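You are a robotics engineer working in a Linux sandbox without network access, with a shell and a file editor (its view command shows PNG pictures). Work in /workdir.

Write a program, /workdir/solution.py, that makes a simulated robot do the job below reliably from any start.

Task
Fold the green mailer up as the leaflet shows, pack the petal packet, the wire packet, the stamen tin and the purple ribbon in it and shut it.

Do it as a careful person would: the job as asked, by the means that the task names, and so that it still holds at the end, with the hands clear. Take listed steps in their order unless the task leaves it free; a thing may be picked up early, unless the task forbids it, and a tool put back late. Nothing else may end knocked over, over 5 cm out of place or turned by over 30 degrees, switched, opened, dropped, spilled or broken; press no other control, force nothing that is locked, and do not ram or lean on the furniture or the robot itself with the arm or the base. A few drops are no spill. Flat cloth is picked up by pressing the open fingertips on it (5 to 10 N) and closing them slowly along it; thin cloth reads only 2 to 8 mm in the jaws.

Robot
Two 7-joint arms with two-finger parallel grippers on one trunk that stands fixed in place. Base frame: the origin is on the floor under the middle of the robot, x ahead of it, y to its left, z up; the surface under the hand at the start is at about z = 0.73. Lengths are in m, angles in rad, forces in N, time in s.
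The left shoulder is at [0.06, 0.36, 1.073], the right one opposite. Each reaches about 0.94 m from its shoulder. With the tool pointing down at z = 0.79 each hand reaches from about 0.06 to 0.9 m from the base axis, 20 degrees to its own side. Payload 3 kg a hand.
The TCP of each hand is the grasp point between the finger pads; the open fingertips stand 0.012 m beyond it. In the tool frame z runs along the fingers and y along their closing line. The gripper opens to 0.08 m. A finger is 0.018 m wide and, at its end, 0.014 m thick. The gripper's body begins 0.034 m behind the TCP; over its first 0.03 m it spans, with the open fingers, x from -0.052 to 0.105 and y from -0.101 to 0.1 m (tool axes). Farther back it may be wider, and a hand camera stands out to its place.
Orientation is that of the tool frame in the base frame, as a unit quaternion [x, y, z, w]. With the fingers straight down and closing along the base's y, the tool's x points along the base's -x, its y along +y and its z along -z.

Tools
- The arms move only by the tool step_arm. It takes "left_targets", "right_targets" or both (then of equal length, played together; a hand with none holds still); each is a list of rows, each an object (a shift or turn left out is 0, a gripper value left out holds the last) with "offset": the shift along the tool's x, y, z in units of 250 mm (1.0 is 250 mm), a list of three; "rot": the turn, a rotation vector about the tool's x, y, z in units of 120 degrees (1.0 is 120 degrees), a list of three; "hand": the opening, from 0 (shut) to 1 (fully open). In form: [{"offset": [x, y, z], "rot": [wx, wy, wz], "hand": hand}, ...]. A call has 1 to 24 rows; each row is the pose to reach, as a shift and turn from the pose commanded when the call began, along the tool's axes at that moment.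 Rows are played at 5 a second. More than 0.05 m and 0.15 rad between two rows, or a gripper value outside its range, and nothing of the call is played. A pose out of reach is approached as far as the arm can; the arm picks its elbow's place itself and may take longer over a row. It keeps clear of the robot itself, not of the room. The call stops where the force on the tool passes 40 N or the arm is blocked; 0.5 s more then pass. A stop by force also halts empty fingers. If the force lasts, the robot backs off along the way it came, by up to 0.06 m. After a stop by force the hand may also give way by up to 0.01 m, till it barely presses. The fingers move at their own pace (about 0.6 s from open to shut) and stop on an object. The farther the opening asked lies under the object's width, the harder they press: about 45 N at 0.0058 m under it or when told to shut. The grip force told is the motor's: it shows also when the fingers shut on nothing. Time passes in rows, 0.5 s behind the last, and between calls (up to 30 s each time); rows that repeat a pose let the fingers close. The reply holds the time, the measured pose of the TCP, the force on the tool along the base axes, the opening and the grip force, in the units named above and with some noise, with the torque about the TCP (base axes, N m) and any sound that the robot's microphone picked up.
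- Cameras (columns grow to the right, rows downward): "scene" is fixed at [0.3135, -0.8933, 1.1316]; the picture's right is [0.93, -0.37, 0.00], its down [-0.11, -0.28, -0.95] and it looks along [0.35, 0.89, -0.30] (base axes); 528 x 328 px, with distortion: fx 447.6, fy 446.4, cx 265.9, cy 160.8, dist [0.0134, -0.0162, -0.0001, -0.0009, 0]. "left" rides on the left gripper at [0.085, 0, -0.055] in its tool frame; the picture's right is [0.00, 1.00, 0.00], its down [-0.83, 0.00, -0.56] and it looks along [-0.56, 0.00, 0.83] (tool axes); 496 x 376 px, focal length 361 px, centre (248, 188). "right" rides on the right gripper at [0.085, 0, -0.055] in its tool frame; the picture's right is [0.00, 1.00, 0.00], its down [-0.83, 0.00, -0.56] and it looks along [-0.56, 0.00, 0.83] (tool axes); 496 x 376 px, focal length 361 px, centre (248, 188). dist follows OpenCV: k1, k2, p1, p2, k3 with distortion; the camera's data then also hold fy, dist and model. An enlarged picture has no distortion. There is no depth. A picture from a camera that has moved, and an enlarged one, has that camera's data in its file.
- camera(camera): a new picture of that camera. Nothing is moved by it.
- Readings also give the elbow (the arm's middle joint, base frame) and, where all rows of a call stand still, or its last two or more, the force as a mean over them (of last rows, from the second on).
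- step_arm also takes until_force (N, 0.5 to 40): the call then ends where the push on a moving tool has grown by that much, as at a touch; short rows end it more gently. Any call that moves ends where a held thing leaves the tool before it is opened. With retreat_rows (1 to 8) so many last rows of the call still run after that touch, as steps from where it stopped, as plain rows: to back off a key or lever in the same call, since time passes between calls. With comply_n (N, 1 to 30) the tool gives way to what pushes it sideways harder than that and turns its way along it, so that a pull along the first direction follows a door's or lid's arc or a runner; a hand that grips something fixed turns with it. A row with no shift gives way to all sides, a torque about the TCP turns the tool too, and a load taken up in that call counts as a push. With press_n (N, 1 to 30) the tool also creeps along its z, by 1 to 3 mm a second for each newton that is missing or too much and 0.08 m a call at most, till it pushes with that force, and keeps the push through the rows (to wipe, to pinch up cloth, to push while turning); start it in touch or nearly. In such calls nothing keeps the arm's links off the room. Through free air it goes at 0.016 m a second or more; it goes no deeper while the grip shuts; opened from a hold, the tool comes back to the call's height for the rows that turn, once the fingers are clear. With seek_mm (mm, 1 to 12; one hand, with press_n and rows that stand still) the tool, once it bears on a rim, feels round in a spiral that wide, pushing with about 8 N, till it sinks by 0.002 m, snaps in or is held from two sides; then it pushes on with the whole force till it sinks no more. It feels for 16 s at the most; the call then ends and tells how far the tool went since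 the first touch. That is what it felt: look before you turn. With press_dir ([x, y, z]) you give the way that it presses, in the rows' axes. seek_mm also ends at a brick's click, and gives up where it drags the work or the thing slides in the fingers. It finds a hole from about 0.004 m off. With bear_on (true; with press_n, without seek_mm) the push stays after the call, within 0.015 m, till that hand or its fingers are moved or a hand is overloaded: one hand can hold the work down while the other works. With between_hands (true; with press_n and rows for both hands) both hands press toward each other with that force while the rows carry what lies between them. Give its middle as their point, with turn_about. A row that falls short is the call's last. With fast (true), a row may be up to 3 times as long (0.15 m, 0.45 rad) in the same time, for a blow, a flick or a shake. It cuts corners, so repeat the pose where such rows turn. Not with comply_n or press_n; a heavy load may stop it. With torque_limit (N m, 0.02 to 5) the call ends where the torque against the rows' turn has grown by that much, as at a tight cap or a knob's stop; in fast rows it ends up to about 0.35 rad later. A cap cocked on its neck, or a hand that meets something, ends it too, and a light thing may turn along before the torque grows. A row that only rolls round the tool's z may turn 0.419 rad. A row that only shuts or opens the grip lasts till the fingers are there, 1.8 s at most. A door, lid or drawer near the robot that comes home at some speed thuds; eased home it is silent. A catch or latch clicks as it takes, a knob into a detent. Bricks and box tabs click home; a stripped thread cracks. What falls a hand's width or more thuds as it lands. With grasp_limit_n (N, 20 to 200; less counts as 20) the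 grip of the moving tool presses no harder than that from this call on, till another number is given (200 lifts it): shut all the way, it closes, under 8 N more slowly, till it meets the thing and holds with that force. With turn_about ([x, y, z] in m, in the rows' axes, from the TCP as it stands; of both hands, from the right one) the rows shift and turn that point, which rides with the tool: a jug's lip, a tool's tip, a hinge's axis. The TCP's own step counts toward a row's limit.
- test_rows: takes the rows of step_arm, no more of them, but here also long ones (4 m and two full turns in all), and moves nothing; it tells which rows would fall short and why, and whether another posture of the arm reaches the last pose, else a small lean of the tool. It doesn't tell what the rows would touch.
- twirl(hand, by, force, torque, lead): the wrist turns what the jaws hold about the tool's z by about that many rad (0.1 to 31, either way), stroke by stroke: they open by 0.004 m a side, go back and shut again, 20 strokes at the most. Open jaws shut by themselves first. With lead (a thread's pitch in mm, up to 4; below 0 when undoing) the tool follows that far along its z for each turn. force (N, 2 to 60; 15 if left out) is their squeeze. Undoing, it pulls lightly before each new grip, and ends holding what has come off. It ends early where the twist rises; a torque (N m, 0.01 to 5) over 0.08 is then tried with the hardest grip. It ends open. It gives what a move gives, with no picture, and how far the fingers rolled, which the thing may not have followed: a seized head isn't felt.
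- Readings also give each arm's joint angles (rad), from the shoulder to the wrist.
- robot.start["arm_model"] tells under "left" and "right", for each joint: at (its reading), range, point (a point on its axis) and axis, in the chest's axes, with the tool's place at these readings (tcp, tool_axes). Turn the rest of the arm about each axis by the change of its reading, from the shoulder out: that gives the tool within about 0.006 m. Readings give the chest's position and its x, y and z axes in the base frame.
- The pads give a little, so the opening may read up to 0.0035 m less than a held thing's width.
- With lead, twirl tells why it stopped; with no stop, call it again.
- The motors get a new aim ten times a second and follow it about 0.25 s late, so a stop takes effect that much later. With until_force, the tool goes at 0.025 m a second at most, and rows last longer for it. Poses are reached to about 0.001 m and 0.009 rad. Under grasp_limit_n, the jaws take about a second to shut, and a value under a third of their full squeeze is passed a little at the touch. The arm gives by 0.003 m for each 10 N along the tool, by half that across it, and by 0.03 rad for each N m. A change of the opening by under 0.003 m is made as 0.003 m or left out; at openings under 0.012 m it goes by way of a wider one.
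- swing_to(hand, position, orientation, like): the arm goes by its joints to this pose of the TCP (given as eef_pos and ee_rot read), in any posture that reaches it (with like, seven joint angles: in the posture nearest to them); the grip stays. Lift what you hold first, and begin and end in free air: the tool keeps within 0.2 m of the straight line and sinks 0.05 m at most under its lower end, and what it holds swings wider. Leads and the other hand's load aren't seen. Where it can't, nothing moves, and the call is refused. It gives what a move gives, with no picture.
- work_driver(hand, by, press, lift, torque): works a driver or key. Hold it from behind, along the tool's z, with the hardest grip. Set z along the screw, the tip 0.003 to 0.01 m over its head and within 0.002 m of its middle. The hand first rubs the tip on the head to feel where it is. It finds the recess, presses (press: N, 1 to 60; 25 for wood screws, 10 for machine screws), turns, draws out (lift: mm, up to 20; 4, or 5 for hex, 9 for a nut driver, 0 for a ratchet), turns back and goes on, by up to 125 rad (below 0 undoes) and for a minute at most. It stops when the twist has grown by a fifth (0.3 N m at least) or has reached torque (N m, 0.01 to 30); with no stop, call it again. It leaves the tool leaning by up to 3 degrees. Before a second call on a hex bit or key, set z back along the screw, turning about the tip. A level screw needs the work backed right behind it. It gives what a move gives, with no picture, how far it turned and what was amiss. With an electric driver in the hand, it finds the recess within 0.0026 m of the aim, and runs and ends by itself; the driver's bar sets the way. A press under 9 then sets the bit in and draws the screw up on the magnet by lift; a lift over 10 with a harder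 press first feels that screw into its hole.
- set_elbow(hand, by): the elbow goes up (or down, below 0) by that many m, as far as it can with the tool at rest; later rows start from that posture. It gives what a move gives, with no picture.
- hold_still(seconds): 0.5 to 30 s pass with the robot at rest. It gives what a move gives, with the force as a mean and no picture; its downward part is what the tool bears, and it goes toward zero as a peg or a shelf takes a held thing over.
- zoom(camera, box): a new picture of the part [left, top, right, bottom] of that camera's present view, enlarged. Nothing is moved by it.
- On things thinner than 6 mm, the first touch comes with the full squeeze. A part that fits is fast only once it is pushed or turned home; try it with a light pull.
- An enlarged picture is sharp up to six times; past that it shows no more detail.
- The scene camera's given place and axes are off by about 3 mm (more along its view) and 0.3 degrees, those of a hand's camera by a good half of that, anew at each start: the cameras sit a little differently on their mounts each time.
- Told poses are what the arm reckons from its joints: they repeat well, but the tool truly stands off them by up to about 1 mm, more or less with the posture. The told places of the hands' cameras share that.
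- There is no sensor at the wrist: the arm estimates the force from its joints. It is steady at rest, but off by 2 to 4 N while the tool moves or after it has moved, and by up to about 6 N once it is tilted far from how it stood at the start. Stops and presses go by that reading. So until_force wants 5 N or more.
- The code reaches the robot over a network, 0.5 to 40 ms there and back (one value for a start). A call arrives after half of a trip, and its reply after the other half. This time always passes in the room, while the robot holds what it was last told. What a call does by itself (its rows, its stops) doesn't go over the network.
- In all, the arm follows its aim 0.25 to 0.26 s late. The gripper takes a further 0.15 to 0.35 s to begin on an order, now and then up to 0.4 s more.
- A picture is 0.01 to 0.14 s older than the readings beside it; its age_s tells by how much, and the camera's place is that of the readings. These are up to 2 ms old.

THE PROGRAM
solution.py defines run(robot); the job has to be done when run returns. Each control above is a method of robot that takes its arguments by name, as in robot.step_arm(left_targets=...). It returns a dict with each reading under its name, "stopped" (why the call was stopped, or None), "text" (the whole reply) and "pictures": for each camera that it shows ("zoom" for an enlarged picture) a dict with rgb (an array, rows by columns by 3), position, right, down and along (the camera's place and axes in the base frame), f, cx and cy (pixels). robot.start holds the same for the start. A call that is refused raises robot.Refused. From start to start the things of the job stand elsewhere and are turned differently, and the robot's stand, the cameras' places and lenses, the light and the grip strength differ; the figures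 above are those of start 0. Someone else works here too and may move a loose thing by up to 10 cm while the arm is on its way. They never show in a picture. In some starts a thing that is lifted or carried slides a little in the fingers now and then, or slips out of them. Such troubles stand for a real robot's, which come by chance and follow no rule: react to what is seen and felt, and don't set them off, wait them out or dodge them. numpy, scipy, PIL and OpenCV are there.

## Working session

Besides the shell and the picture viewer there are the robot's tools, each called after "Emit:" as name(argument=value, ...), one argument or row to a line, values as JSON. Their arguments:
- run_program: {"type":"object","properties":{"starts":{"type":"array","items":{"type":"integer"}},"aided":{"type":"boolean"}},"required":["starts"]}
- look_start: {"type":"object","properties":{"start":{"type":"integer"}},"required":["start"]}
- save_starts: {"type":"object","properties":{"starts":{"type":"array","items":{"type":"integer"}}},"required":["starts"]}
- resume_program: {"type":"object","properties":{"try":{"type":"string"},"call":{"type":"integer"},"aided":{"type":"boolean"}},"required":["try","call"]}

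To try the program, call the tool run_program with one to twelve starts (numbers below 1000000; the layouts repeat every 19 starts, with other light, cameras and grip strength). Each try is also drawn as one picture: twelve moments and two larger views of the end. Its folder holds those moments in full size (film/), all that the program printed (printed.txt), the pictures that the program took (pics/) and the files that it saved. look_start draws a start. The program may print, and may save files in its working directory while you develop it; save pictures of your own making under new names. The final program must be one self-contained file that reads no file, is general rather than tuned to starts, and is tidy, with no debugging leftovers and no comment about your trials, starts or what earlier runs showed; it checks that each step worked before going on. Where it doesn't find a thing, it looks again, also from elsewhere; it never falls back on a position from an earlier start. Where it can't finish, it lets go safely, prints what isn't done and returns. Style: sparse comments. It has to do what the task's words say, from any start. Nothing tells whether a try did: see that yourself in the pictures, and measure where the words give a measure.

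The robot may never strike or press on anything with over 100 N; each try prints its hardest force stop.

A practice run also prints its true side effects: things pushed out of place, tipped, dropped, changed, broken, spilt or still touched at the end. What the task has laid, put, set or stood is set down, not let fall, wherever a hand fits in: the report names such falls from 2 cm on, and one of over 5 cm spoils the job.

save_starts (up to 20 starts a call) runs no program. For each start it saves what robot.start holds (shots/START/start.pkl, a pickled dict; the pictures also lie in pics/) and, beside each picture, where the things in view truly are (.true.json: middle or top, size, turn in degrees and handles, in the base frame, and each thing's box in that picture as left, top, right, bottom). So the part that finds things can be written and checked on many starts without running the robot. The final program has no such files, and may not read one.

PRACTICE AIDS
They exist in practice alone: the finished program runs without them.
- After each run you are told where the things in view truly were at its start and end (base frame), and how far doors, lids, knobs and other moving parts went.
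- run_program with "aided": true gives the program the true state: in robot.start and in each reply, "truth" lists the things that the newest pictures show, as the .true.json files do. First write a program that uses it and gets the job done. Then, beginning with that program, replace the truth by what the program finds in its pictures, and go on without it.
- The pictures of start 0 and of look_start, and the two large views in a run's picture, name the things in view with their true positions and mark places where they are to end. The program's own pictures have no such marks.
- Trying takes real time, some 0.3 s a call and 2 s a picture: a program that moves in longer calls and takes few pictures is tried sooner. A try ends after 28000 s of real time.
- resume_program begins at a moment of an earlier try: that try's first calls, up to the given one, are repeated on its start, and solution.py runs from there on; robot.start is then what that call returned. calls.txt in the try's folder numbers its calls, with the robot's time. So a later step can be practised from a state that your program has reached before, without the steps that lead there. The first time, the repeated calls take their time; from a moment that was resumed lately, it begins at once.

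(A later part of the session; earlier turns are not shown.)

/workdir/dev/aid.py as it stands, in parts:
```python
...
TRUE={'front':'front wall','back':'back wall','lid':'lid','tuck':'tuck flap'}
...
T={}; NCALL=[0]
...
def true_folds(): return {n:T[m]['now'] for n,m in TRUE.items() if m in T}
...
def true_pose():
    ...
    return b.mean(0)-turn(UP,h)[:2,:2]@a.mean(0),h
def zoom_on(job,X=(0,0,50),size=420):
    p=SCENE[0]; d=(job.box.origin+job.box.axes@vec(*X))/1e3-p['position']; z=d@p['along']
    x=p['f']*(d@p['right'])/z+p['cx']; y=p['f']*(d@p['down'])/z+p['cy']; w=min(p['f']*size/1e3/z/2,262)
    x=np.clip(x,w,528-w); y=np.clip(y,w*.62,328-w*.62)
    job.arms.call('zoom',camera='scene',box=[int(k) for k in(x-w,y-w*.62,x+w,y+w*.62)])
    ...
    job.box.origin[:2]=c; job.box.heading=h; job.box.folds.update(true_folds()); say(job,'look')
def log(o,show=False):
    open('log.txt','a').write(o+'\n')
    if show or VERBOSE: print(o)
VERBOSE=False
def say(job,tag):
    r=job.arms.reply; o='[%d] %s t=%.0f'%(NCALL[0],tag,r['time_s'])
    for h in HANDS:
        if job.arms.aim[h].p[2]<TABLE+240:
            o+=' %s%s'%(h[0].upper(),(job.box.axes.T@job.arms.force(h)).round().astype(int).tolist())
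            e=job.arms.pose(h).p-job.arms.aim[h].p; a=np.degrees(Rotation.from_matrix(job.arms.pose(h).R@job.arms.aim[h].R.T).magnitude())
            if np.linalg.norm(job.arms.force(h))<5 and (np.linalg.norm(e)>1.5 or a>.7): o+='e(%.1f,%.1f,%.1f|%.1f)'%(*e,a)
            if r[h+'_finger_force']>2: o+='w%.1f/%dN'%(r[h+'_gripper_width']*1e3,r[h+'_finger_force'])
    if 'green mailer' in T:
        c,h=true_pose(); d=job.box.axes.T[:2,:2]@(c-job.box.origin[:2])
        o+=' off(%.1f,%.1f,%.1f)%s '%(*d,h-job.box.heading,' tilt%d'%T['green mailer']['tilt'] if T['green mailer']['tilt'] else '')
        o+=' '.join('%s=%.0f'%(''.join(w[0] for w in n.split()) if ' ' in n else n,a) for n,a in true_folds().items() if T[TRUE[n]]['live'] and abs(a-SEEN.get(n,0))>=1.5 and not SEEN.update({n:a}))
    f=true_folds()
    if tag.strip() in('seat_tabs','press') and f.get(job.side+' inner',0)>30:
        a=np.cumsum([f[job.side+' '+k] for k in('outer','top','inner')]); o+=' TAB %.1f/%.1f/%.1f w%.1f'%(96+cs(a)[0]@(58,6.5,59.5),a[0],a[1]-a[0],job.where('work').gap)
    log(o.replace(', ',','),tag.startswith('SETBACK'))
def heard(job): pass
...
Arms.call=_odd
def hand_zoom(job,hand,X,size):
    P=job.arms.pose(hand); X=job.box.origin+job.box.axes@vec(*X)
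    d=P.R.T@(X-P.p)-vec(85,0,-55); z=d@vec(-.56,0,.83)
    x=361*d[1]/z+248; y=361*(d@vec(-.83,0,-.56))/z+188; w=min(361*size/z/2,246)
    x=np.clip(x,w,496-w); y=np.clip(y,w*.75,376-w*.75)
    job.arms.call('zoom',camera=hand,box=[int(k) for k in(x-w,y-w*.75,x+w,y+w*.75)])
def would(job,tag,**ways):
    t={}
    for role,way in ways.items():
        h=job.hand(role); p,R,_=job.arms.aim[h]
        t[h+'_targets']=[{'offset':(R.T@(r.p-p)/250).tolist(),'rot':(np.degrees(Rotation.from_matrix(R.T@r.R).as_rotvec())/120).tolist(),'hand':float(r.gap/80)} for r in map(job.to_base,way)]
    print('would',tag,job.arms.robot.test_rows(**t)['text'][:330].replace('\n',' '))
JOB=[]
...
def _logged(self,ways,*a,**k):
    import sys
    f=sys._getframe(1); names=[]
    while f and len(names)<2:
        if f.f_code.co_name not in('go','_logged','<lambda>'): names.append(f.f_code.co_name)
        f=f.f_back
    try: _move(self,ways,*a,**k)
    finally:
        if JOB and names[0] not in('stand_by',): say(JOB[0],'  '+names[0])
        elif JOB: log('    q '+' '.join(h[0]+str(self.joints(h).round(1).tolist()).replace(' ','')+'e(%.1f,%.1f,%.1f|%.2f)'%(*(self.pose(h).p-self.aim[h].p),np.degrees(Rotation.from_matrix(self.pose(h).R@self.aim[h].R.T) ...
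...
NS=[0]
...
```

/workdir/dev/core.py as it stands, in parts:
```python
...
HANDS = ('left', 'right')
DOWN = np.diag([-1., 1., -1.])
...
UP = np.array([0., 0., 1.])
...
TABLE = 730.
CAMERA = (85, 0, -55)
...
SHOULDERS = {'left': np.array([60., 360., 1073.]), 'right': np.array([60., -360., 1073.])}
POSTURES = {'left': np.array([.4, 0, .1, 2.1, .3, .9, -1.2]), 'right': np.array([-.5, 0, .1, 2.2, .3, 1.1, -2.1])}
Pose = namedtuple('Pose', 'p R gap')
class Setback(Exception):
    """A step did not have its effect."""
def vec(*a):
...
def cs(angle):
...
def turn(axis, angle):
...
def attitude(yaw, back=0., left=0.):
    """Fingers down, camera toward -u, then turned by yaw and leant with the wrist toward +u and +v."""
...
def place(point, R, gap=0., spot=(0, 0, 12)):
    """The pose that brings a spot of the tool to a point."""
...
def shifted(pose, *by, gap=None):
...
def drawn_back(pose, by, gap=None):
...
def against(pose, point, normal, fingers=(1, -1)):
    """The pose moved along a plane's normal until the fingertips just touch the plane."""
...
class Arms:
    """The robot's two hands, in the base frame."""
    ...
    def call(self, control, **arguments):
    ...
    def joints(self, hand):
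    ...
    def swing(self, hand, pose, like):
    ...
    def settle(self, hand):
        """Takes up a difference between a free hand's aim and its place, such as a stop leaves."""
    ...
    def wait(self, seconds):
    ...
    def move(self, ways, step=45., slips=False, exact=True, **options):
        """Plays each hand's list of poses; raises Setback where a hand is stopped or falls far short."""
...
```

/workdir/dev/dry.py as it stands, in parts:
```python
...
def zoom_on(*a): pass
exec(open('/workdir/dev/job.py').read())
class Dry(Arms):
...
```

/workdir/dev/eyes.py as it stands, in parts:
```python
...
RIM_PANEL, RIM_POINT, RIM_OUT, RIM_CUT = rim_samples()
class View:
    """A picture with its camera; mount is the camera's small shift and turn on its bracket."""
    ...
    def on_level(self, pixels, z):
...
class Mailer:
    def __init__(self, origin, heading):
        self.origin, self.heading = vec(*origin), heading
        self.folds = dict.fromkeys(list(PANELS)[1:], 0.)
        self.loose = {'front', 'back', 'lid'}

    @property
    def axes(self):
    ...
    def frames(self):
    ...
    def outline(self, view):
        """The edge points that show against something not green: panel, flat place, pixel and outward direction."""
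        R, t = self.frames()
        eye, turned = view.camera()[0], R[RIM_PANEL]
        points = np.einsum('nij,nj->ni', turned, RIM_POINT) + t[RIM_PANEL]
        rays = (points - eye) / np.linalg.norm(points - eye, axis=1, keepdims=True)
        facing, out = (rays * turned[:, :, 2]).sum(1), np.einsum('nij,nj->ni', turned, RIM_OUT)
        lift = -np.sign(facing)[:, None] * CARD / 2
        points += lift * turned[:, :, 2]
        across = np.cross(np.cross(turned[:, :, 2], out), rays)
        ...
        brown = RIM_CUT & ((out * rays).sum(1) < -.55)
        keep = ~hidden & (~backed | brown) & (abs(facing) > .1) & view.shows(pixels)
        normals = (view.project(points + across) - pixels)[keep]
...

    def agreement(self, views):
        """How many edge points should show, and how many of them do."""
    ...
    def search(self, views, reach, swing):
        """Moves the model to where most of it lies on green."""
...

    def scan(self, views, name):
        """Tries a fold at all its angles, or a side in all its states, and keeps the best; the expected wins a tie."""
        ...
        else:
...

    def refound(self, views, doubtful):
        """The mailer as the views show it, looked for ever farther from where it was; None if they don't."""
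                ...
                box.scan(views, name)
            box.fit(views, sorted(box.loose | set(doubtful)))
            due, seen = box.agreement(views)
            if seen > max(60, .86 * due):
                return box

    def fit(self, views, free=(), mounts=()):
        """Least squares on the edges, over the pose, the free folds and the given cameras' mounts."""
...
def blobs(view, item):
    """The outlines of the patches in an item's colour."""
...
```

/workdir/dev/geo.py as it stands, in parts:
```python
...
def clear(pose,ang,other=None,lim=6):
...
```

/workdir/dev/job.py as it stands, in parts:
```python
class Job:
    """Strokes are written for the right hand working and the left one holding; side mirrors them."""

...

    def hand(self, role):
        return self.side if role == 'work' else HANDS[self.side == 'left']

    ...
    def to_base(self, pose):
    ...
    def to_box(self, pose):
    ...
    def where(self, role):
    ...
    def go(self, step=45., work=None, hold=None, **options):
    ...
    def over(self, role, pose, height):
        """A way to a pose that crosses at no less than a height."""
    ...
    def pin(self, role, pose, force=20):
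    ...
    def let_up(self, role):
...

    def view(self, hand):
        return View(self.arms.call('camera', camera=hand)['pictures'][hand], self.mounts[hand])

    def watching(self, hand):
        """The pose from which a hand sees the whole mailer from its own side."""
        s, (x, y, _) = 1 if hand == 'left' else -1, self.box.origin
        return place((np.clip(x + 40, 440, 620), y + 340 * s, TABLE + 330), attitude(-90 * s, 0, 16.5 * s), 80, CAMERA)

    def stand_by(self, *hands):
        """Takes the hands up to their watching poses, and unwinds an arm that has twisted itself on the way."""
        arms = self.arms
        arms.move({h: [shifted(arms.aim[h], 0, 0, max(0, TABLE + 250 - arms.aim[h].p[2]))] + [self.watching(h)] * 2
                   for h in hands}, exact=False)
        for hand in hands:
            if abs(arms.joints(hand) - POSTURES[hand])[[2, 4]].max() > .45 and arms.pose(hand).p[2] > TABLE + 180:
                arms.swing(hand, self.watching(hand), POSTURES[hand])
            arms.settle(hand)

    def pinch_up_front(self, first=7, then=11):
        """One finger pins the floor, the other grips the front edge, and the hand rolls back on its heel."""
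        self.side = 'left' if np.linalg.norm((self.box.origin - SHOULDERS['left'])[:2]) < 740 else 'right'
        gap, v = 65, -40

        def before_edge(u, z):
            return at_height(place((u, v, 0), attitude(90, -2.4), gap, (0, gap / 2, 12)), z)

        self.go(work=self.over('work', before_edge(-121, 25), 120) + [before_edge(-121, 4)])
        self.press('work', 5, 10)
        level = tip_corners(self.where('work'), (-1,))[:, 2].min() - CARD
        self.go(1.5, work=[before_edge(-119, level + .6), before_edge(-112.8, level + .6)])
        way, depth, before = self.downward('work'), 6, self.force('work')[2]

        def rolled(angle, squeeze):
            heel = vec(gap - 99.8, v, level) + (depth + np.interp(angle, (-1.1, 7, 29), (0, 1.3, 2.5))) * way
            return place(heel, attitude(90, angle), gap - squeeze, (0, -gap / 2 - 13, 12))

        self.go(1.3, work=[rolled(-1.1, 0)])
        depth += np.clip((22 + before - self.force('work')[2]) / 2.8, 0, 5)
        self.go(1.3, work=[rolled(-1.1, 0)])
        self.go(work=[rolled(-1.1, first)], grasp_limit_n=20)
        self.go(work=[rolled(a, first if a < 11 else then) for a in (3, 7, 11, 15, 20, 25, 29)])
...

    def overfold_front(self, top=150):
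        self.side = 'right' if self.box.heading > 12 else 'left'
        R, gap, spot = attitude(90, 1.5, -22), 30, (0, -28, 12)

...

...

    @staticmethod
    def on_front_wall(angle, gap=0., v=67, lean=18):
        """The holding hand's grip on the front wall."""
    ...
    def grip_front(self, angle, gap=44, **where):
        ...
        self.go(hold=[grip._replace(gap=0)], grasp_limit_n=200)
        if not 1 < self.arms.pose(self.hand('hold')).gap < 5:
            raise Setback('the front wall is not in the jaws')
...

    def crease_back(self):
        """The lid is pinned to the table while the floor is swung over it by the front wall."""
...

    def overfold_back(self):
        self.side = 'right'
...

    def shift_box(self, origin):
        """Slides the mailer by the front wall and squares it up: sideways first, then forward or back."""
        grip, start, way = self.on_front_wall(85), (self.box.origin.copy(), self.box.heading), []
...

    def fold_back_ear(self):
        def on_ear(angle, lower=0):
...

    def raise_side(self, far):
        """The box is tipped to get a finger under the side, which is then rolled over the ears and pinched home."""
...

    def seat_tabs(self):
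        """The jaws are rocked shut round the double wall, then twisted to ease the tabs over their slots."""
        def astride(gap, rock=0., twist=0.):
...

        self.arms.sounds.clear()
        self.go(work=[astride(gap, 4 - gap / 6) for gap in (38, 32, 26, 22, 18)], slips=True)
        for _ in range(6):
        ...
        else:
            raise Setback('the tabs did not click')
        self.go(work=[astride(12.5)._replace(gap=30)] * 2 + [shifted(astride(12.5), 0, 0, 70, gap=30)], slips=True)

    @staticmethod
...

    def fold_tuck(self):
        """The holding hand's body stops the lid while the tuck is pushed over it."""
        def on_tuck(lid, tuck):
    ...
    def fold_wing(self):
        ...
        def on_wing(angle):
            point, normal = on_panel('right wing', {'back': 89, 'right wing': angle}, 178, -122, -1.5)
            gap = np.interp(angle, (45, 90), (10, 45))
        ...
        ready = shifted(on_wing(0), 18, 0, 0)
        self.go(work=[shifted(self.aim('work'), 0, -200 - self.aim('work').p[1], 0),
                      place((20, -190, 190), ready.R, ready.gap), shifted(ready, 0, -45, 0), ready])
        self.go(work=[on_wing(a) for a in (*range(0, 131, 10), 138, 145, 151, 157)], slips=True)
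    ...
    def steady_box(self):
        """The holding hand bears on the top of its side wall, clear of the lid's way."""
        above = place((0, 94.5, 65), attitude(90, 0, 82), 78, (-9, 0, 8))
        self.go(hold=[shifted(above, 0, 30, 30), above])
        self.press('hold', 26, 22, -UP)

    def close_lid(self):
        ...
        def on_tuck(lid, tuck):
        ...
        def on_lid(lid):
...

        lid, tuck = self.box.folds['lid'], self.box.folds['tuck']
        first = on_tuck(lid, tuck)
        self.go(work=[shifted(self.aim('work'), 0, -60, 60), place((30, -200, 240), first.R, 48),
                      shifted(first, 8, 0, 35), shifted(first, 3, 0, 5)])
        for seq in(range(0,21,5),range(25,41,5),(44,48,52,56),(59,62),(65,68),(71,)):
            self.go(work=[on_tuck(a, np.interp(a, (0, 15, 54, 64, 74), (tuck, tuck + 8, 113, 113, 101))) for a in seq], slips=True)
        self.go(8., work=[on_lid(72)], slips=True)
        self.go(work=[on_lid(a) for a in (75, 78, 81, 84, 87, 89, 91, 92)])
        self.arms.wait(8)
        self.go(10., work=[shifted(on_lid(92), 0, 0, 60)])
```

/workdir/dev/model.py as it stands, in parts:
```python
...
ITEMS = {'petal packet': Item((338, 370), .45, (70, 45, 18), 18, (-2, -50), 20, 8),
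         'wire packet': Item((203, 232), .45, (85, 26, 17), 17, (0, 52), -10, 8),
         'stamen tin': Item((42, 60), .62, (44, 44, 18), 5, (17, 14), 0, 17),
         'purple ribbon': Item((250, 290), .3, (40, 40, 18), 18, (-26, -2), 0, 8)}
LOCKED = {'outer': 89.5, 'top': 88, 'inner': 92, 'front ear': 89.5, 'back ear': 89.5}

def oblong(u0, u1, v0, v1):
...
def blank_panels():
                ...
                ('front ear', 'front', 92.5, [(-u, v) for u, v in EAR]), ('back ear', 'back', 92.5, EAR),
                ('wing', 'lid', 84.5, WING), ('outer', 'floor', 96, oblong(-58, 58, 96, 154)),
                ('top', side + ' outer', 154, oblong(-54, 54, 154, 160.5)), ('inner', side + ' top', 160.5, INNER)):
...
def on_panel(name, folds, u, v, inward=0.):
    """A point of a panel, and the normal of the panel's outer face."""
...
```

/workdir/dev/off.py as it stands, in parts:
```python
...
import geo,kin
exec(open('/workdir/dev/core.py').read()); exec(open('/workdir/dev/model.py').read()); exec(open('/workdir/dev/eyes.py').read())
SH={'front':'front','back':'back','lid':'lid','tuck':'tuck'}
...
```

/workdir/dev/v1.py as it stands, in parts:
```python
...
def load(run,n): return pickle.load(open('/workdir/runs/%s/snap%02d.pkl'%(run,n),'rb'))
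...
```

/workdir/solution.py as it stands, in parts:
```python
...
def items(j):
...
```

```bash
cd /workdir; python3 - <<'E'
p='/workdir/dev/eyes.py'; s=open(p).read()
s=s.replace("""        self.loose = {'front', 'back', 'lid'}
""","")
s=s.replace("(abs(facing) > .1)","(abs(facing) > .06)")
a=s.index("    def scan("); b=s.index("    def refound(")
s=s[:a]+'''    def loose(self):
        """The folds that may give: all but those of a side that lies flat or is locked."""
        firm = [side + ' ' + part for side in HANDS for part in LOCKED
                if self.folds[side + ' outer'] > 85 or self.folds[side + ' outer'] < 8 and 'ear' not in part]
        return [name for name in self.folds if name not in firm]

    def scan(self, views, name):
        """Tries a fold at all its angles, or a side in all its states, and keeps the best; the expected wins a tie."""
        side, _, part = name.partition(' ')
        if part == 'outer':
            states = [(a, a / 12, a / 12) for a in range(0, 75, 5)] + [(a, 35, 70) for a in range(35, 75, 5)]
            options = [{side + ' ' + n: a for n, a in zip(LOCKED, state)} for state in states + [LOCKED.values()]]
        else:
            options = [{name: a} for a in range(-72 if part == 'back ear' else -8, 121, 4)]
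        before, scores = self.folds, []
        for option in options:
            self.folds = before | option
            due, seen = self.agreement(views)
            scores.append(seen - .35 * due - .04 * abs(option[name] - before[name]))
        self.folds = before | options[int(np.argmax(scores))]

'''+s[b:]
s=s.replace("box.fit(views, sorted(box.loose | set(doubtful)))","box.fit(views, box.loose())")
s=s.replace("seen > max(60, .86 * due)","seen > max(50, .8 * due)")
open(p,'w').write(s)
p='/workdir/dev/model.py'; s=open(p).read()
s=s.replace("oblong(-58, 58, 96, 154)","oblong(-58, 58, 97.5, 154)")
open(p,'w').write(s)

p='/workdir/dev/job.py'; s=open(p).read()
def cut(s,a,b,new):
    i=s.index(a); j=s.index(b,i) if b else len(s); return s[:i]+new+s[j:]
s=cut(s,'class Job:','    def hand(self','''class Hands:
    """The hands in the mailer's frame. Strokes are written for the right one working and the left one holding;
    side mirrors them."""

    def __init__(self, robot):
        self.arms = Arms(robot)
        self.box = Mailer((500, -100, TABLE), 0)
        self.mounts = {hand: np.zeros(6) for hand in HANDS}
        self.side = 'right'
        self.hold = None

''')
s=cut(s,'    def view(self','    def pinch_up_front','''    def view(self, hand):
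        picture = self.arms.call('camera', camera=hand)['pictures'][hand]
        return View(picture, self.mounts[hand], [self.arms.pose(h) for h in HANDS])

    def watching(self, hand, aside=0):
        """The pose from which a hand sees the whole mailer from its own side."""
        s, (x, y, _) = 1 if hand == 'left' else -1, self.box.origin
        x = np.clip(x + 40 * cs(self.box.folds['back'])[0], 440, 620) + aside
        return place((x, y + 340 * s, TABLE + 330 + abs(aside) / 2), attitude(-90 * s, 0, 16.5 * s), 80, CAMERA)

    def travel(self, poses):
        """Takes hands up and across to poses high over the table."""
        aim = self.arms.aim
        self.arms.move({h: [shifted(aim[h], 0, 0, max(0, TABLE + 250 - aim[h].p[2])), pose, pose, pose]
                        for h, pose in poses.items()}, exact=False)

    def stand_by(self, hands, aside=0):
        """Takes hands to their watching poses, and unwinds an arm that has twisted itself on the way."""
        arms = self.arms
        self.travel({h: self.watching(h, aside) for h in hands})
        for hand in hands:
            if abs(arms.joints(hand) - POSTURES[hand])[[2, 4]].max() > .45 and arms.pose(hand).p[2] > TABLE + 180:
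                arms.swing(hand, self.watching(hand, aside), POSTURES[hand])
            arms.settle(hand)

    def look(self, expected=(), hands=None):
        """Finds the mailer anew with the free hands' cameras; expected holds the folds that should have changed."""
        self.box.folds.update(expected)
        hands, doubtful, views = hands or ([self.side] if self.hold else HANDS), list(expected), []
        for aside in (0, -70, 90):
            self.stand_by(hands, aside)
            views = views[-len(hands):] + [self.view(hand) for hand in hands]
            box = self.box.refound(views, doubtful)
            if box:
                self.box = box
                return
            doubtful += [name for name in self.box.loose() if name not in doubtful and 'top' not in name]
        raise Setback('the mailer is not to be made out')

    def back_off(self):
        """Frees both hands, the working one first."""
        arms, self.hold = self.arms, None
        for hand in map(self.hand, ('work', 'hold')):
            start = arms.pose(hand)
            if start.p[2] < TABLE + 230:
                loose = shifted(start, 0, 0, 5, gap=min(80, start.gap + 18))
                for way in ([loose] * 4, [drawn_back(loose, 55)]):
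                    try:
                        arms.move({hand: way}, 20, exact=False, grasp_limit_n=200)
                    except Setback:
                        arms.wait(1)


class Folder(Hands):
    """The strokes that fold the card."""

''')
s=s.replace("def pinch_up_front(self, first=7, then=11):","def pinch_up_front(self, first=5, then=11):")
s=s.replace('''    def overfold_front(self, top=150):
        self.side = 'right' if self.box.heading > 12 else 'left'
''','''    def overfold_front(self):
        self.side = 'right' if self.box.heading > 12 else 'left'
        top = 130 if self.box.folds['back'] < 35 else 150
''')
s=cut(s,"        if not 1 < self.arms.pose(self.hand('hold')).gap < 5:","    def overfold_back",'''        self.hold = 'front'
        self.check_hold()

    def check_hold(self):
        if self.hold == 'front' and not 1 < self.where('hold').gap < 5:
            raise Setback('the front wall is not in the jaws')

    def let_go(self, gap=40):
        if self.hold == 'front':
            grip = self.aim('hold')._replace(gap=gap)
            self.go(hold=[grip])
            self.go(hold=[drawn_back(grip, 55)])
        elif self.hold == 'side':
            self.let_up('hold')
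            self.go(hold=[shifted(self.aim('hold'), 0, 60, 40)])
        self.hold = None

    def shift_box(self, origin):
        """Slides the mailer by the front wall and squares it up: sideways first, then forward or back."""
        grip, start, way = self.on_front_wall(85), (self.box.origin.copy(), self.box.heading), []
        for t in .5 - .5 * np.cos(np.linspace(0, np.pi, 20)):
            self.box.origin = start[0] + (origin - start[0]) * (t * t, t * (2 - t), 0)
            self.box.heading = start[1] * (1 - t)
            way.append(self.to_base(shifted(grip, 0, 0, 2 * np.sin(np.pi * t))))
        self.arms.move({self.hand('hold'): way}, 20)

    def crease_back(self, place_for_it):
        """The lid is pinned to the table while the floor is swung over it by the front wall."""
        def swung(angle):
            c, s = cs(angle)
            return shifted(self.on_front_wall(max(82, angle - 6)), 113 * (1 - c), 0, 114 * s)

        self.side = 'right'
        self.grip_front(min(self.box.folds['front'], 85))
        self.shift_box(place_for_it)
        self.pin('work', place((150, -66, 70), attitude(180, 12, -20)))
        try:
            self.go(hold=[swung(a) for a in range(0, 109, 6)])
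            self.arms.wait(8)
            self.go(hold=[swung(a) for a in range(100, 59, -8)])
            self.let_up('work')
            self.stand_by([self.side])
            self.go(hold=[swung(a) for a in (52, 42, 32, 22, 12, 5, 0)] + [self.on_front_wall(65)])
            self.check_hold()
        except Setback:
            self.back_off()
            self.stand_by(HANDS)
            self.pin('hold', place((-10, 165, 70), attitude(-90, 0, 15)), 8)
            raise
        self.let_go()

''')
s=cut(s,"    def shift_box(self, origin):\n        \"\"\"Slides","    def crease_back",s[s.index("    def shift_box"):s.index("    def crease_back")])
i=s.rindex("    def shift_box"); j=s.index("    def fold_back_ear"); s=s[:i]+s[j:]
s=cut(s,"    def raise_side","    def seat_tabs",'''    def raise_side(self):
        """The box is tipped to get a finger under the side, which is then stood up."""
        def tipped(pose, angle):
            X, pivot = turn((1, 0, 0), -angle), vec(0, far, 0)
            return Pose(pivot + X @ (pose.p - pivot), X @ pose.R, pose.gap)

        def under_edge(outer, tip=0.):
            point, _ = on_panel('right inner', {'right outer': outer}, -8, -217 + .35 * tip, -1.5)
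            return place(tipped(Pose(point, DOWN, 0), tip).p, attitude(0, 0, -30), 0, (0, 13, 0))

        def on_face(outer):
            point, normal = on_panel('right inner', {'right outer': outer}, -8, -204.5, -1.5)
            return against(place(point, attitude(0, 0, -30), 0, (0, 13, 12)), point, normal, (1,))

        far = 97.5 if self.box.folds[self.hand('hold') + ' outer'] > 85 else 220
        grip, tip, start = self.aim('hold'), np.degrees(70 / (217 + far)), self.box.folds[self.side + ' outer']
        below = shifted(under_edge(0, tip) if start < 28 else under_edge(start), 0, 0, -16)
        self.go(work=self.over('work', shifted(below, 0, -25, 0), 100))
        if start < 28:
            self.go(8., hold=[tipped(grip, tip * t) for t in (.2, .4, .6, .8, 1)])
            self.go(10., work=[below, under_edge(0, tip)])
            steps = np.linspace(0, 1, 8)[1:]
            self.go(work=[under_edge(36 * t, tip * (1 - t)) for t in steps],
                    hold=[tipped(grip, tip * (1 - t)) for t in steps])
        else:
            self.go(10., work=[below, under_edge(start)])
        self.go(work=[under_edge(a) for a in (42, 48, 54) if a > start] + [on_face(a) for a in range(60, 91, 6)])

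    def catch_side(self):
        """Stands up a side that was rolled but sprang back, with the second finger over its inner wall."""
        def at_corner(outer, lean, gap=50):
            point, _ = on_panel('right outer', {'right outer': outer}, -8, -152, -1.5)
            return place(point, attitude(0, 0, -lean), gap, (0, -gap / 2, 3))

        start = self.box.folds[self.side + ' outer'] - 10
        self.go(work=self.over('work', drawn_back(at_corner(start, 40), 40), 110) + [at_corner(start, 40)])
        self.go(work=[at_corner(a, 40) for a in np.linspace(start, 90, 8)]
                + [at_corner(90, lean, 40 + lean / 4) for lean in range(35, -1, -5)], slips=True)

    def lock_side(self):
        """The inner wall is rolled over the ears and, between the loose jaws, pressed home with the palm."""
        def rolled(roll):
            top = min(.8 * roll, 75)
            folds = {'right outer': 90, 'right top': top, 'right inner': roll - top}
            reach = np.interp(roll, (30, 90, 170), (204.5, 189, 200))
            point, normal = on_panel('right inner', folds, -8, -reach, -1.5)
            R = attitude(0, 0, -np.interp(roll, (0, 50, 110), (30, 25, 0)))
            gap = min(56, .75 * roll, 2 * point[1] + 194 if roll > 120 else 56)
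            spot = (0, gap / 2 + np.interp(roll, (30, 90), (13, 0)), 12)
            return against(place(point, R, gap, spot), point, normal, (1,))

        self.arms.sounds.clear()
        sprung = self.box.folds[self.side + ' inner'] > 30
        self.catch_side() if sprung else self.raise_side()
        self.go(work=[rolled(a) for a in range(130 if sprung else 10, 151, 10)], slips=True)
        self.seat_tabs()

''')
s=s.replace("""        self.arms.sounds.clear()
        self.go(work=[astride(gap""","""        self.go(work=[astride(gap""")
s=s.replace("""        else:
            raise Setback('the tabs did not click')
""","")
s=cut(s,"    @staticmethod\n    def grasp_for","    def fold_tuck","")
s=s.replace("""        self.go(hold=[shifted(above, 0, 30, 30), above])
""","""        self.go(hold=[place((0, 190, 190), above.R, above.gap), shifted(above, 0, 30, 30), above])
        self.hold = 'side'
""")
s=s.replace("""[shifted(self.aim('work'), 0, -200 - self.aim('work').p[1], 0),
                      place((20, -190, 190), ready.R, ready.gap), shifted(ready, 0, -45, 0), ready]""","[place((20, -190, 190), ready.R, ready.gap), shifted(ready, 0, -45, 0), ready]")
s=cut(s,"        lid, tuck = self.box.folds['lid']",None,'''        lid, tuck = self.box.folds['lid'], self.box.folds['tuck']
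        if lid < 66:
            first = on_tuck(lid, tuck)
            self.go(work=[place((30, -200, 240), first.R, 48), shifted(first, 8, 0, 35), shifted(first, 3, 0, 5)])
            angles = [a for a in (*range(5, 41, 5), 44, 48, 52, 56, 59, 62, 65, 68, 71) if a > lid]
            stages = np.array([(lid, tuck), (lid + 15, tuck + 8), (54, 113), (64, 113), (74, 101)])
            stages = stages if lid < 35 else stages[[0, 3, 4]]
            self.go(work=[first] + [on_tuck(a, np.interp(a, *stages.T)) for a in angles], slips=True)
            self.go(8., work=[on_lid(72)], slips=True)
        else:
            self.go(work=self.over('work', on_lid(lid - 6), 150))
        self.go(work=[on_lid(a) for a in (75, 78, 81, 84, 87, 89, 91, 92)])
        self.arms.wait(8)
        self.go(10., work=[shifted(on_lid(92), 0, 0, 60)])


''')
open(p,'w').write(s)
E
cat > dev/flow.py <<'E'
class Packer(Hands):
    """The left hand fetches the things and sets them down in the tray."""

    @staticmethod
    def grasp_for(item, seen, attempt):
        """The pose at an item, and that pose from the middle of the item's top with the hand not rolled."""
        top = seen.centre + seen.size[2] / 2 * UP
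        reach = (top - SHOULDERS['left'])[:2]
        bearing = np.degrees(np.arctan2(reach[1], reach[0]))
        round_one = seen.size[0] == seen.size[1]
        off = (0, 0, 45, -45)[attempt % 4] if round_one else (seen.yaw - bearing + 100) % 180 - 100
        lean = np.degrees(np.arcsin(np.clip((np.linalg.norm(reach) - 775) / 270, 0, .5)))
        c, s = cs(off)
        roll = np.clip(lean * s, -6, 6)
        pitch = np.clip((lean - roll * s) / max(c, .3), item.pitch, 24)
        tips, gap = vec(0, 0, -9 - abs(roll) / 8), seen.size[1] + (22 if attempt < 2 else 12)
        R = turn(UP, bearing + off) @ attitude(0, -pitch, roll)
        return place(top + tips, R, gap), place(tips, attitude(0, -pitch), 0)

    @staticmethod
    def berth_for(item, seen, held):
        """The pose for setting an item down: a packet on its inner edge, a round thing between the packets."""
        _, width, height = seen.size
        X, edge = turn((1, 0, 0), -item.roll), vec(0, np.sign(item.roll) * width / 2, -height)
        sunk = max(0, 52 - height - (held.p + held.R @ vec(21, 0, -34))[2])
        offset = vec(.6 * sunk, edge[1], 5 + .5 * sunk) if item.roll else max(15, 11.5 + sunk) * UP
        return Pose(vec(*item.berth, 0) + offset + X @ (held.p - edge), X @ held.R, 0)

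    def survey(self):
        """Views of the table beside the mailer, the likeliest places first."""
        for x, y in ((520, 220), (390, 220), (400, 0), (640, 40), (620, 380), (380, 440)):
            self.travel({'left': place((x, y, TABLE + 330), attitude(0), 80, (0, 0, 0))})
            self.arms.settle('left')
            yield self.view('left')

    def close_in_on(self, item, attempt):
        """Finds an item and brings the hand over it, until two sightings agree."""
        for view in self.survey():
            seen = sight(view, item)
            for _ in range(3):
                if not seen:
                    break
                above = drawn_back(self.grasp_for(item, seen, attempt)[0], 70, 80)
                self.arms.move({'left': [shifted(above, 0, 0, 60), above, above, above]})
                before, seen = seen, sight(self.view('left'), item)
                if seen and np.linalg.norm(seen.centre - before.centre) < 20:
                    return seen
        raise Setback('it is not to be seen')

    def lower(self, pose, slack):
        """Lowers the left hand gently to a pose; a touch within the slack of it is as good."""
        try:
            self.arms.move({'left': [pose]}, 9, until_force=8)
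        except Setback:
            if np.linalg.norm(self.arms.pose('left').p - pose.p) > slack:
                raise

    def carries(self, seen):
        return abs(self.arms.pose('left').gap + 1 - seen.size[1]) < 6

    def put_in(self, item, attempt):
        arms = self.arms
        seen = self.close_in_on(item, attempt)
        grasp, held = self.grasp_for(item, seen, attempt)
        arms.move({'left': [drawn_back(grasp, 25)]})
        self.lower(grasp, 4)
        again = sight(self.view('left'), item)
        if not again or np.linalg.norm(again.centre - seen.centre) > 8:
            raise Setback('it was moved')
        grasp = grasp._replace(gap=0)
        arms.move({'left': [arms.aim['left']._replace(gap=0)]}, grasp_limit_n=30)
        if not self.carries(seen):
            raise Setback('it is not in the jaws')
        berth = self.berth_for(item, seen, held)
        try:
            self.carry(held, berth, seen)
        except Setback:
            if self.carries(seen):
                self.go(hold=self.over('hold', self.to_box(shifted(grasp, 0, 0, 25)), 110))
                self.lower(grasp, 30)
            raise
        loose = self.aim('hold')._replace(gap=seen.size[1] + 6)
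        self.go(hold=[loose] * 3)
        self.go(hold=[drawn_back(loose, 20), shifted(drawn_back(loose, 20), -15, 0, 70),
                      place((-50, 0, 200), attitude(0), 80)], grasp_limit_n=200)

    def carry(self, held, berth, seen):
        """Keeps low over the table, and rises only to cross the wall."""
        start = self.aim('hold')
        self.go(15., hold=[shifted(start, 0, 0, 36)])
        beside = held._replace(p=vec(-30, np.clip(start.p[1], 180, 270), 44 + seen.size[2]))
        if start.p[1] > 180:
            self.go(30., hold=[beside])
        self.look(hands=['right'])
        if not self.carries(seen):
            raise Setback('it slipped out')
        height, now = 86 + seen.size[2], self.aim('hold')
        self.go(25., hold=[now._replace(p=vec(now.p[0], min(now.p[1], 180), height)),
                           held._replace(p=vec(berth.p[0] - 12, berth.p[1], height)), shifted(berth, -6, 0, 45)])
        self.lower(self.to_base(berth), 22)

    def missing(self):
        """Looks down into the tray and names the things that are not in it."""
        self.travel({'left': self.to_base(place((-40, 0, 345), attitude(0, 20), 80, CAMERA))})
        view = self.view('left')

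        def inside(outline):
            middle = (view.on_level(outline, TABLE + 20).mean(0) - self.box.origin) @ self.box.axes
            return (abs(middle[:2]) < (52, 84)).all()

        return [name for name, item in ITEMS.items() if not any(map(inside, blobs(view, item)))]


class Job(Folder, Packer):
    """Each stage names its next step from what is seen, with the folds that the step should leave."""

    def get_bearings(self):
        """Finds the blank, trues up the hand cameras on it, and chooses free places for the work."""
        self.box.search([View(self.arms.call('camera', camera='scene')['pictures']['scene'])], 300, 60)
        self.look()
        x, y, _ = self.box.origin
        views, survey = [self.view(hand) for hand in HANDS], self.survey()
        spied = [next(survey), next(survey)]
        end = ((x - 110, y, TABLE + 260), attitude(0)) if x > 500 else ((x + 190, y, TABLE + 300), attitude(180))
        for poses in ({'right': end}, {'right': ((max(x + 40, 440), y - 200, TABLE + 260), attitude(90)),
                                       'left': ((max(x - 60, 400), y + 200, TABLE + 260), attitude(-50))}):
            self.travel({hand: place(*pose, 80, (0, 0, 0)) for hand, pose in poses.items()})
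            views += [self.view(hand) for hand in poses]
        self.box.fit(views + spied, mounts=list(self.mounts.values()))
        self.look()
        R, t = self.box.frames()
        xs = (np.einsum('nij,nj->ni', R[RIM_PANEL], RIM_POINT) + t[RIM_PANEL])[:, 0]
        nearest = min((seen.centre[1] for view in spied for item in ITEMS.values() if (seen := sight(view, item))),
                      default=0)
        self.tray_place = vec(max(512, xs.min() + 85), np.clip(nearest - 300, -260, -220), TABLE)
        self.crease_place = vec(min(self.tray_place[0], xs.max() - 283), np.clip(y - 10, -250, -200), TABLE)

    def work_through(self, stage):
        tries = Counter()
        while step := stage():
            name, stroke, expected = step
            tries[name] += 1
            if tries[name] > (12 if stroke == self.pinch_up_front else 4):
                raise Setback('could not ' + name)
            try:
                stroke()
                self.check_hold()
                self.look(expected)
            except Setback as setback:
                print('trying to %s: %s' % (name, setback))
                self.back_off()
                self.look(expected)

    def walls(self):
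        front, back = self.box.folds['front'], self.box.folds['back']
        if front < 11:
            return 'lift the front wall', self.pinch_up_front, {'front': 14}
        if front < (50 if back < 35 else 72) and back < 65:
            return 'fold the front wall', self.overfold_front, {'front': 78}
        if back < 35:
            return 'crease the back wall', lambda: self.crease_back(self.crease_place), {'back': 52, 'front': 32}
        if back < 91:
            ears = {side + ' back ear': -40 for side in HANDS}
            return 'fold the back wall', self.overfold_back, {'back': 97, 'front': 67, **ears}

    def take_hold(self):
        self.grip_front(np.clip(self.box.folds['front'] + 15, 60, 88))
        if np.linalg.norm(self.box.origin - self.tray_place) > 12 or abs(self.box.heading) > 4:
            self.shift_box(self.tray_place)
        self.go(hold=[self.on_front_wall(88)])

    def side_wall(self):
        folds, side = self.box.folds, self.side
        if folds[side + ' outer'] > 85 and 'click' in self.arms.sounds:
            return None
        if not self.hold:
            return 'hold the tray', self.take_hold, {'front': 88}
        for ear, stroke in ((side + ' back ear', self.fold_back_ear), (side + ' front ear', self.fold_front_ear)):
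            if folds[ear] < 78 and folds[side + ' outer'] < 28:
                return 'fold the ' + ear, stroke, {ear: 88}
        return 'lock the %s side' % side, self.lock_side, {side + ' outer': 89.5}

    def fold_tray(self):
        self.get_bearings()
        self.work_through(self.walls)
        for self.side in ('right', 'left'):
            self.arms.sounds.clear()
            self.work_through(self.side_wall)
            self.let_go()
            self.look()

    def pack(self):
        self.side, tries, missing = 'right', Counter(), list(ITEMS)
        while missing:
            name = min(missing, key=lambda n: tries[n] // 4)
            if tries[name] >= 8:
                raise Setback('could not pack the ' + ' and the '.join(missing))
            try:
                self.put_in(ITEMS[name], tries[name])
            except Setback as setback:
                print('trying to pack the %s: %s' % (name, setback))
                self.back_off()
                self.look()
            tries[name] += 1
            missing = self.missing()
        self.look()

    def change_hold(self, hold):
        """The right hand takes the front wall for the left one's strokes, or the left hand steadies the box."""
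        if self.hold:
            self.let_go(24)
        elif hold == 'front':
            self.side = 'left'
            self.grip_front(89, 24, v=36, lean=41)
        else:
            self.side = 'right'
            self.steady_box()

    def lid(self):
        folds = self.box.folds
        if folds['lid'] < 20 and folds['tuck'] < 30:
            hold, step = 'front', ('fold the tuck flap', self.fold_tuck, {'tuck': 52, 'lid': 3})
        elif folds['lid'] < 20 and folds['left wing'] < 85:
            hold, step = 'front', ('fold the left wing', self.fold_wing, {'left wing': 94})
        elif folds['lid'] < 20 and folds['right wing'] < 85:
            hold, step = 'side', ('fold the right wing', self.fold_wing, {'right wing': 94})
        elif folds['lid'] < 86:
            hold, step = 'side', ('close the lid', self.close_lid, {'lid': 90, 'tuck': 90})
        elif self.hold:
            return 'let go', self.let_go, {'lid': 90}
        else:
            return None
        return step if self.hold == hold else ('hold the box to ' + step[0], lambda: self.change_hold(hold), {})

    def shut(self):
        self.work_through(self.lid)


def run(robot):
    job = Job(robot)
    stages = {'folding the tray': job.fold_tray, 'packing': job.pack, 'shutting the lid': job.shut}
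    for done, stage in enumerate(stages.values()):
        try:
            stage()
        except (Setback, robot.Refused) as setback:
            job.back_off()
            print('Stopped (%s). Not done: %s.' % (setback, ', '.join(list(stages)[done:])))
            return
    print('The mailer is folded, packed and shut.')
E
python3 - <<'E'
s=open('/workdir/dev/aid.py').read()
def cut(s,a,b,new=''):
    i=s.index(a); j=s.index(b,i) if b else len(s); return s[:i]+new+s[j:]
s=cut(s,'def zoom_on','def log(','SEEN={}\n')
s=cut(s,'def hand_zoom','def would')
s=cut(s,'NS=[0]','_swing=','''NS=[0]
def dump(job,tag,views,**k):
    NS[0]+=1; c,h=true_pose() if 'green mailer' in T else (None,None)
    pickle.dump(dict(tag=tag,views=[v.raw for v in views],pose=(c,h),folds=true_folds(),live={n:T[m]['live'] for n,m in TRUE.items() if m in T},
        things={n:t for n,t in T.items() if n in ITEMS},**k),open('snap%02d.pkl'%NS[0],'wb'))
def short(n): return ''.join(w[0] for w in n.split()) if ' ' in n else n
_vi=View.__init__
def _lvi(self,picture,mount=None,hands=()):
    _vi(self,picture,mount,hands); self.raw=(picture,self.mount.copy(),[tuple(h) for h in hands])
View.__init__=_lvi
_ji=Hands.__init__
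def _lji(self,robot):
    _ji(self,robot); JOB.append(self)
Hands.__init__=_lji
_ref=Mailer.refound
def _lref(self,views,doubtful):
    b=_ref(self,views,doubtful); dump(JOB[0],'look',views,prior=(self.origin.copy(),self.heading,dict(self.folds)),doubtful=list(doubtful),got=b and (b.origin.copy(),b.heading,dict(b.folds)))
    o='[%d] LOOK %02d '%(NCALL[0],NS[0])
    if b is None: o+='LOST'
    else:
        o+='%d/%d (%.0f,%.0f,%.1f) '%(*b.agreement(views)[::-1],*b.origin[:2],b.heading)+' '.join('%s=%.0f'%(short(n),a) for n,a in b.folds.items() if n in doubtful[:4] or abs(a-self.folds[n])>4)
        if 'green mailer' in T:
            c,h=true_pose(); f=true_folds(); o+=' err(%.1f,%.1f,%.1f) '%(*(b.axes.T[:2,:2]@(b.origin[:2]-c)),b.heading-h)+' '.join('%s:%.0f/%.0f'%(short(n),b.folds[n],a) for n,a in f.items() if T[TRUE[n]]['live'] and abs(a-b.folds[n])>4)
    log(o); return b
Mailer.refound=_lref
_sight=sight
def sight(view,item):
    g=_sight(view,item); n=[k for k in ITEMS if ITEMS[k] is item][0]; dump(JOB[0],n,[view])
    log('[%d] SIGHT %02d %s '%(NCALL[0],NS[0],n)+('None' if g is None else '%s yaw %.0f m%.1f h%d'%(g.centre.round().tolist(),g.yaw,g.misfit,g.size[2])+(' err%s'%(g.centre-vec(*T[n]['centre'])*1e3).round(1).tolist() if n in T else '')))
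    return g
_miss=Packer.missing
def _lmiss(self):
    m=_miss(self); o='[%d] MISSING %s'%(NCALL[0],[short(n) for n in m])
    if 'green mailer' in T:
        c,h=true_pose(); o+=' '.join(' %s%s t%d y%d'%(short(n),(turn(UP,-h)@(vec(*T[n]['centre'])*1e3-vec(*c,730))).round().astype(int).tolist(),T[n]['tilt'],T[n]['yaw']-h) for n in ITEMS if n in T and n not in m)
    log(o); return m
Packer.missing=_lmiss
_print=print
def print(o): log('!! [%d] t=%.0f '%(NCALL[0],JOB[0].arms.reply['time_s'])+o); _print('[%d] '%NCALL[0]+o[:130])
for _n in('walls','side_wall','lid'):
    def _wrap(f):
        def g(self):
            s=f(self); log('== [%d] t=%.0f %s'%(NCALL[0],self.arms.reply['time_s'],s and s[0])); pickle.dump(state(self),open('state%03d.pkl'%NCALL[0],'wb')); return s
        return g
    setattr(Job,_n,_wrap(getattr(Job,_n)))
def state(j): return dict(box=(j.box.origin.tolist(),j.box.heading,{k:float(v) for k,v in j.box.folds.items()}),mounts={h:m.tolist() for h,m in j.mounts.items()},side=j.side,hold=j.hold,places=(j.tray_place.tolist(),j.crease_place.tolist()),aim={h:(a.p.tolist(),a.R.tolist(),float(a.gap)) for h,a in j.arms.aim.items()},sounds=list(j.arms.sounds),n=NCALL[0])
def restore(robot,s):
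    j=Job(robot); j.box=Mailer(*s['box'][:2]); j.box.folds=s['box'][2]; j.mounts={h:vec(*m) for h,m in s['mounts'].items()}; j.side,j.hold=s['side'],s['hold']
    j.tray_place,j.crease_place=map(np.array,s['places']); j.arms.aim={h:Pose(np.array(p),np.array(R),g) for h,(p,R,g) in s['aim'].items()}; j.arms.sounds+=s['sounds']; NCALL[0]=s['n']; return j
''')
s=s.replace("if show or VERBOSE: print(o)","if show or VERBOSE: _print(o)").replace("print('would'","_print('would'")
s=s.replace("names[0] not in('stand_by',)","names[0] not in('stand_by','travel')")
s=s.replace("log(o.replace(', ',','),tag.startswith('SETBACK'))","log(o.replace(', ',','))")
open('/workdir/dev/aid.py','w').write(s)
E
cat > dev/b <<'E'
#!/bin/bash
# b            -> dev build (logging only);  b final -> clean build;  b RUN CALL extra.py -> resume build with saved state
cd /workdir; (cat dev/core.py dev/model.py dev/eyes.py; echo; echo; cat dev/job.py dev/flow.py; if [ "$1" != final ]; then cat dev/aid.py; fi
if [ -n "$2" ]; then python3 -c "
import pickle,glob
print('STATE=',repr(pickle.load(open(glob.glob('runs/$1')[0]+'/state%03d.pkl'%$2,'rb'))).replace('np.float64',''))"; cat $3; fi) > solution.py; python3 -m py_compile solution.py
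E
cat > dev/ev <<'E'
#!/bin/bash
# ev run-glob [pattern]: step summary
for d in /workdir/runs/$1*; do echo "=== $(basename $d)"; grep -E "${2:-^==|^!!|LOOK|MISSING|SIGHT}" $d/log.txt | cut -c1-${3:-150}; done
E
chmod +x dev/ev; dev/b; python3 -c "import pyflakes" 2>&1; python3 --version; sed -n '/^class Folder/,/def overfold_back/p' dev/job.py | grep -n "def "
```

```text
Traceback (most recent call last):
  File "<string>", line 1, in <module>
    import pyflakes
ModuleNotFoundError: No module named 'pyflakes'
Python 3.13.15
4:    def pinch_up_front(self, first=5, then=11):
9:        def before_edge(u, z):
18:        def rolled(angle, squeeze):
34:    def overfold_front(self):
39:        def on_edge(angle):
43:        def on_face(angle):
60:    def on_front_wall(angle, gap=0., v=67, lean=18):
65:    def grip_front(self, angle, gap=44, **where):
72:    def check_hold(self):
76:    def let_go(self, gap=40):
86:    def shift_box(self, origin):
95:    def crease_back(self, place_for_it):
97:        def swung(angle):
120:    def overfold_back(self):
```

```bash
cd /workdir; python3 - <<'E'
exec(open('/workdir/dev/v1.py').read())
import json
P=json.load(open('/workdir/dev/poses.json')); print(str(P)[:100])
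for k in range(19):
    s=pickle.load(open('/workdir/shots/%d/start.pkl'%k,'rb')); t=time.time()
    b=Mailer((500,-100,TABLE),0); b.search([View(s['pictures']['scene'])],300,60)
    T=[x for x in json.load(open(glob.glob('/workdir/shots/%d/pics/*scene.true.json'%k)[0])) if x['name']=='green mailer'] if 0 else None
    p=P[str(k)] if isinstance(P,dict) else P[k]
    print(k,(b.origin[:2]-p[:2]).round(),round(b.heading-p[2],1),'%.1fs'%(time.time()-t),end=' | ')
E
```

```text
[[0.52205, -0.16111, 3.31057], [0.5453, -0.1674, 18.43637], [0.44687, -0.16706, -29.82723], [0.58984
0 [ 521. -162.] -0.5 0.8s | 1 [ 543. -162.] -0.0 0.8s | 2 [ 449. -165.] 0.2 0.8s | 3 [ 591. -305.] 0.7 0.8s | 4 [ 560. -128.] -0.0 0.8s | 5 [ 382. -148.] -0.2 0.8s | 6 [ 363. -168.] 0.2 0.8s | 7 [ 491. -224.] -0.0 0.8s | 8 [ 515. -179.] 0.4 0.8s | 9 [ 555. -249.] -0.2 0.9s | 10 [ 486. -218.] 0.3 0.9s | 11 [ 594. -277.] -0.2 0.8s | 12 [ 418. -246.] 0.1 0.8s | 13 [ 418. -117.] -0.4 0.9s | 14 [ 396. -196.] -0.2 0.9s | 15 [ 494. -229.] 0.0 0.8s | 16 [ 532. -190.] -0.0 0.8s | 17 [ 510. -164.] 0.1 0.8s | 18 [ 427. -243.] 0.0 0.8s | 
```

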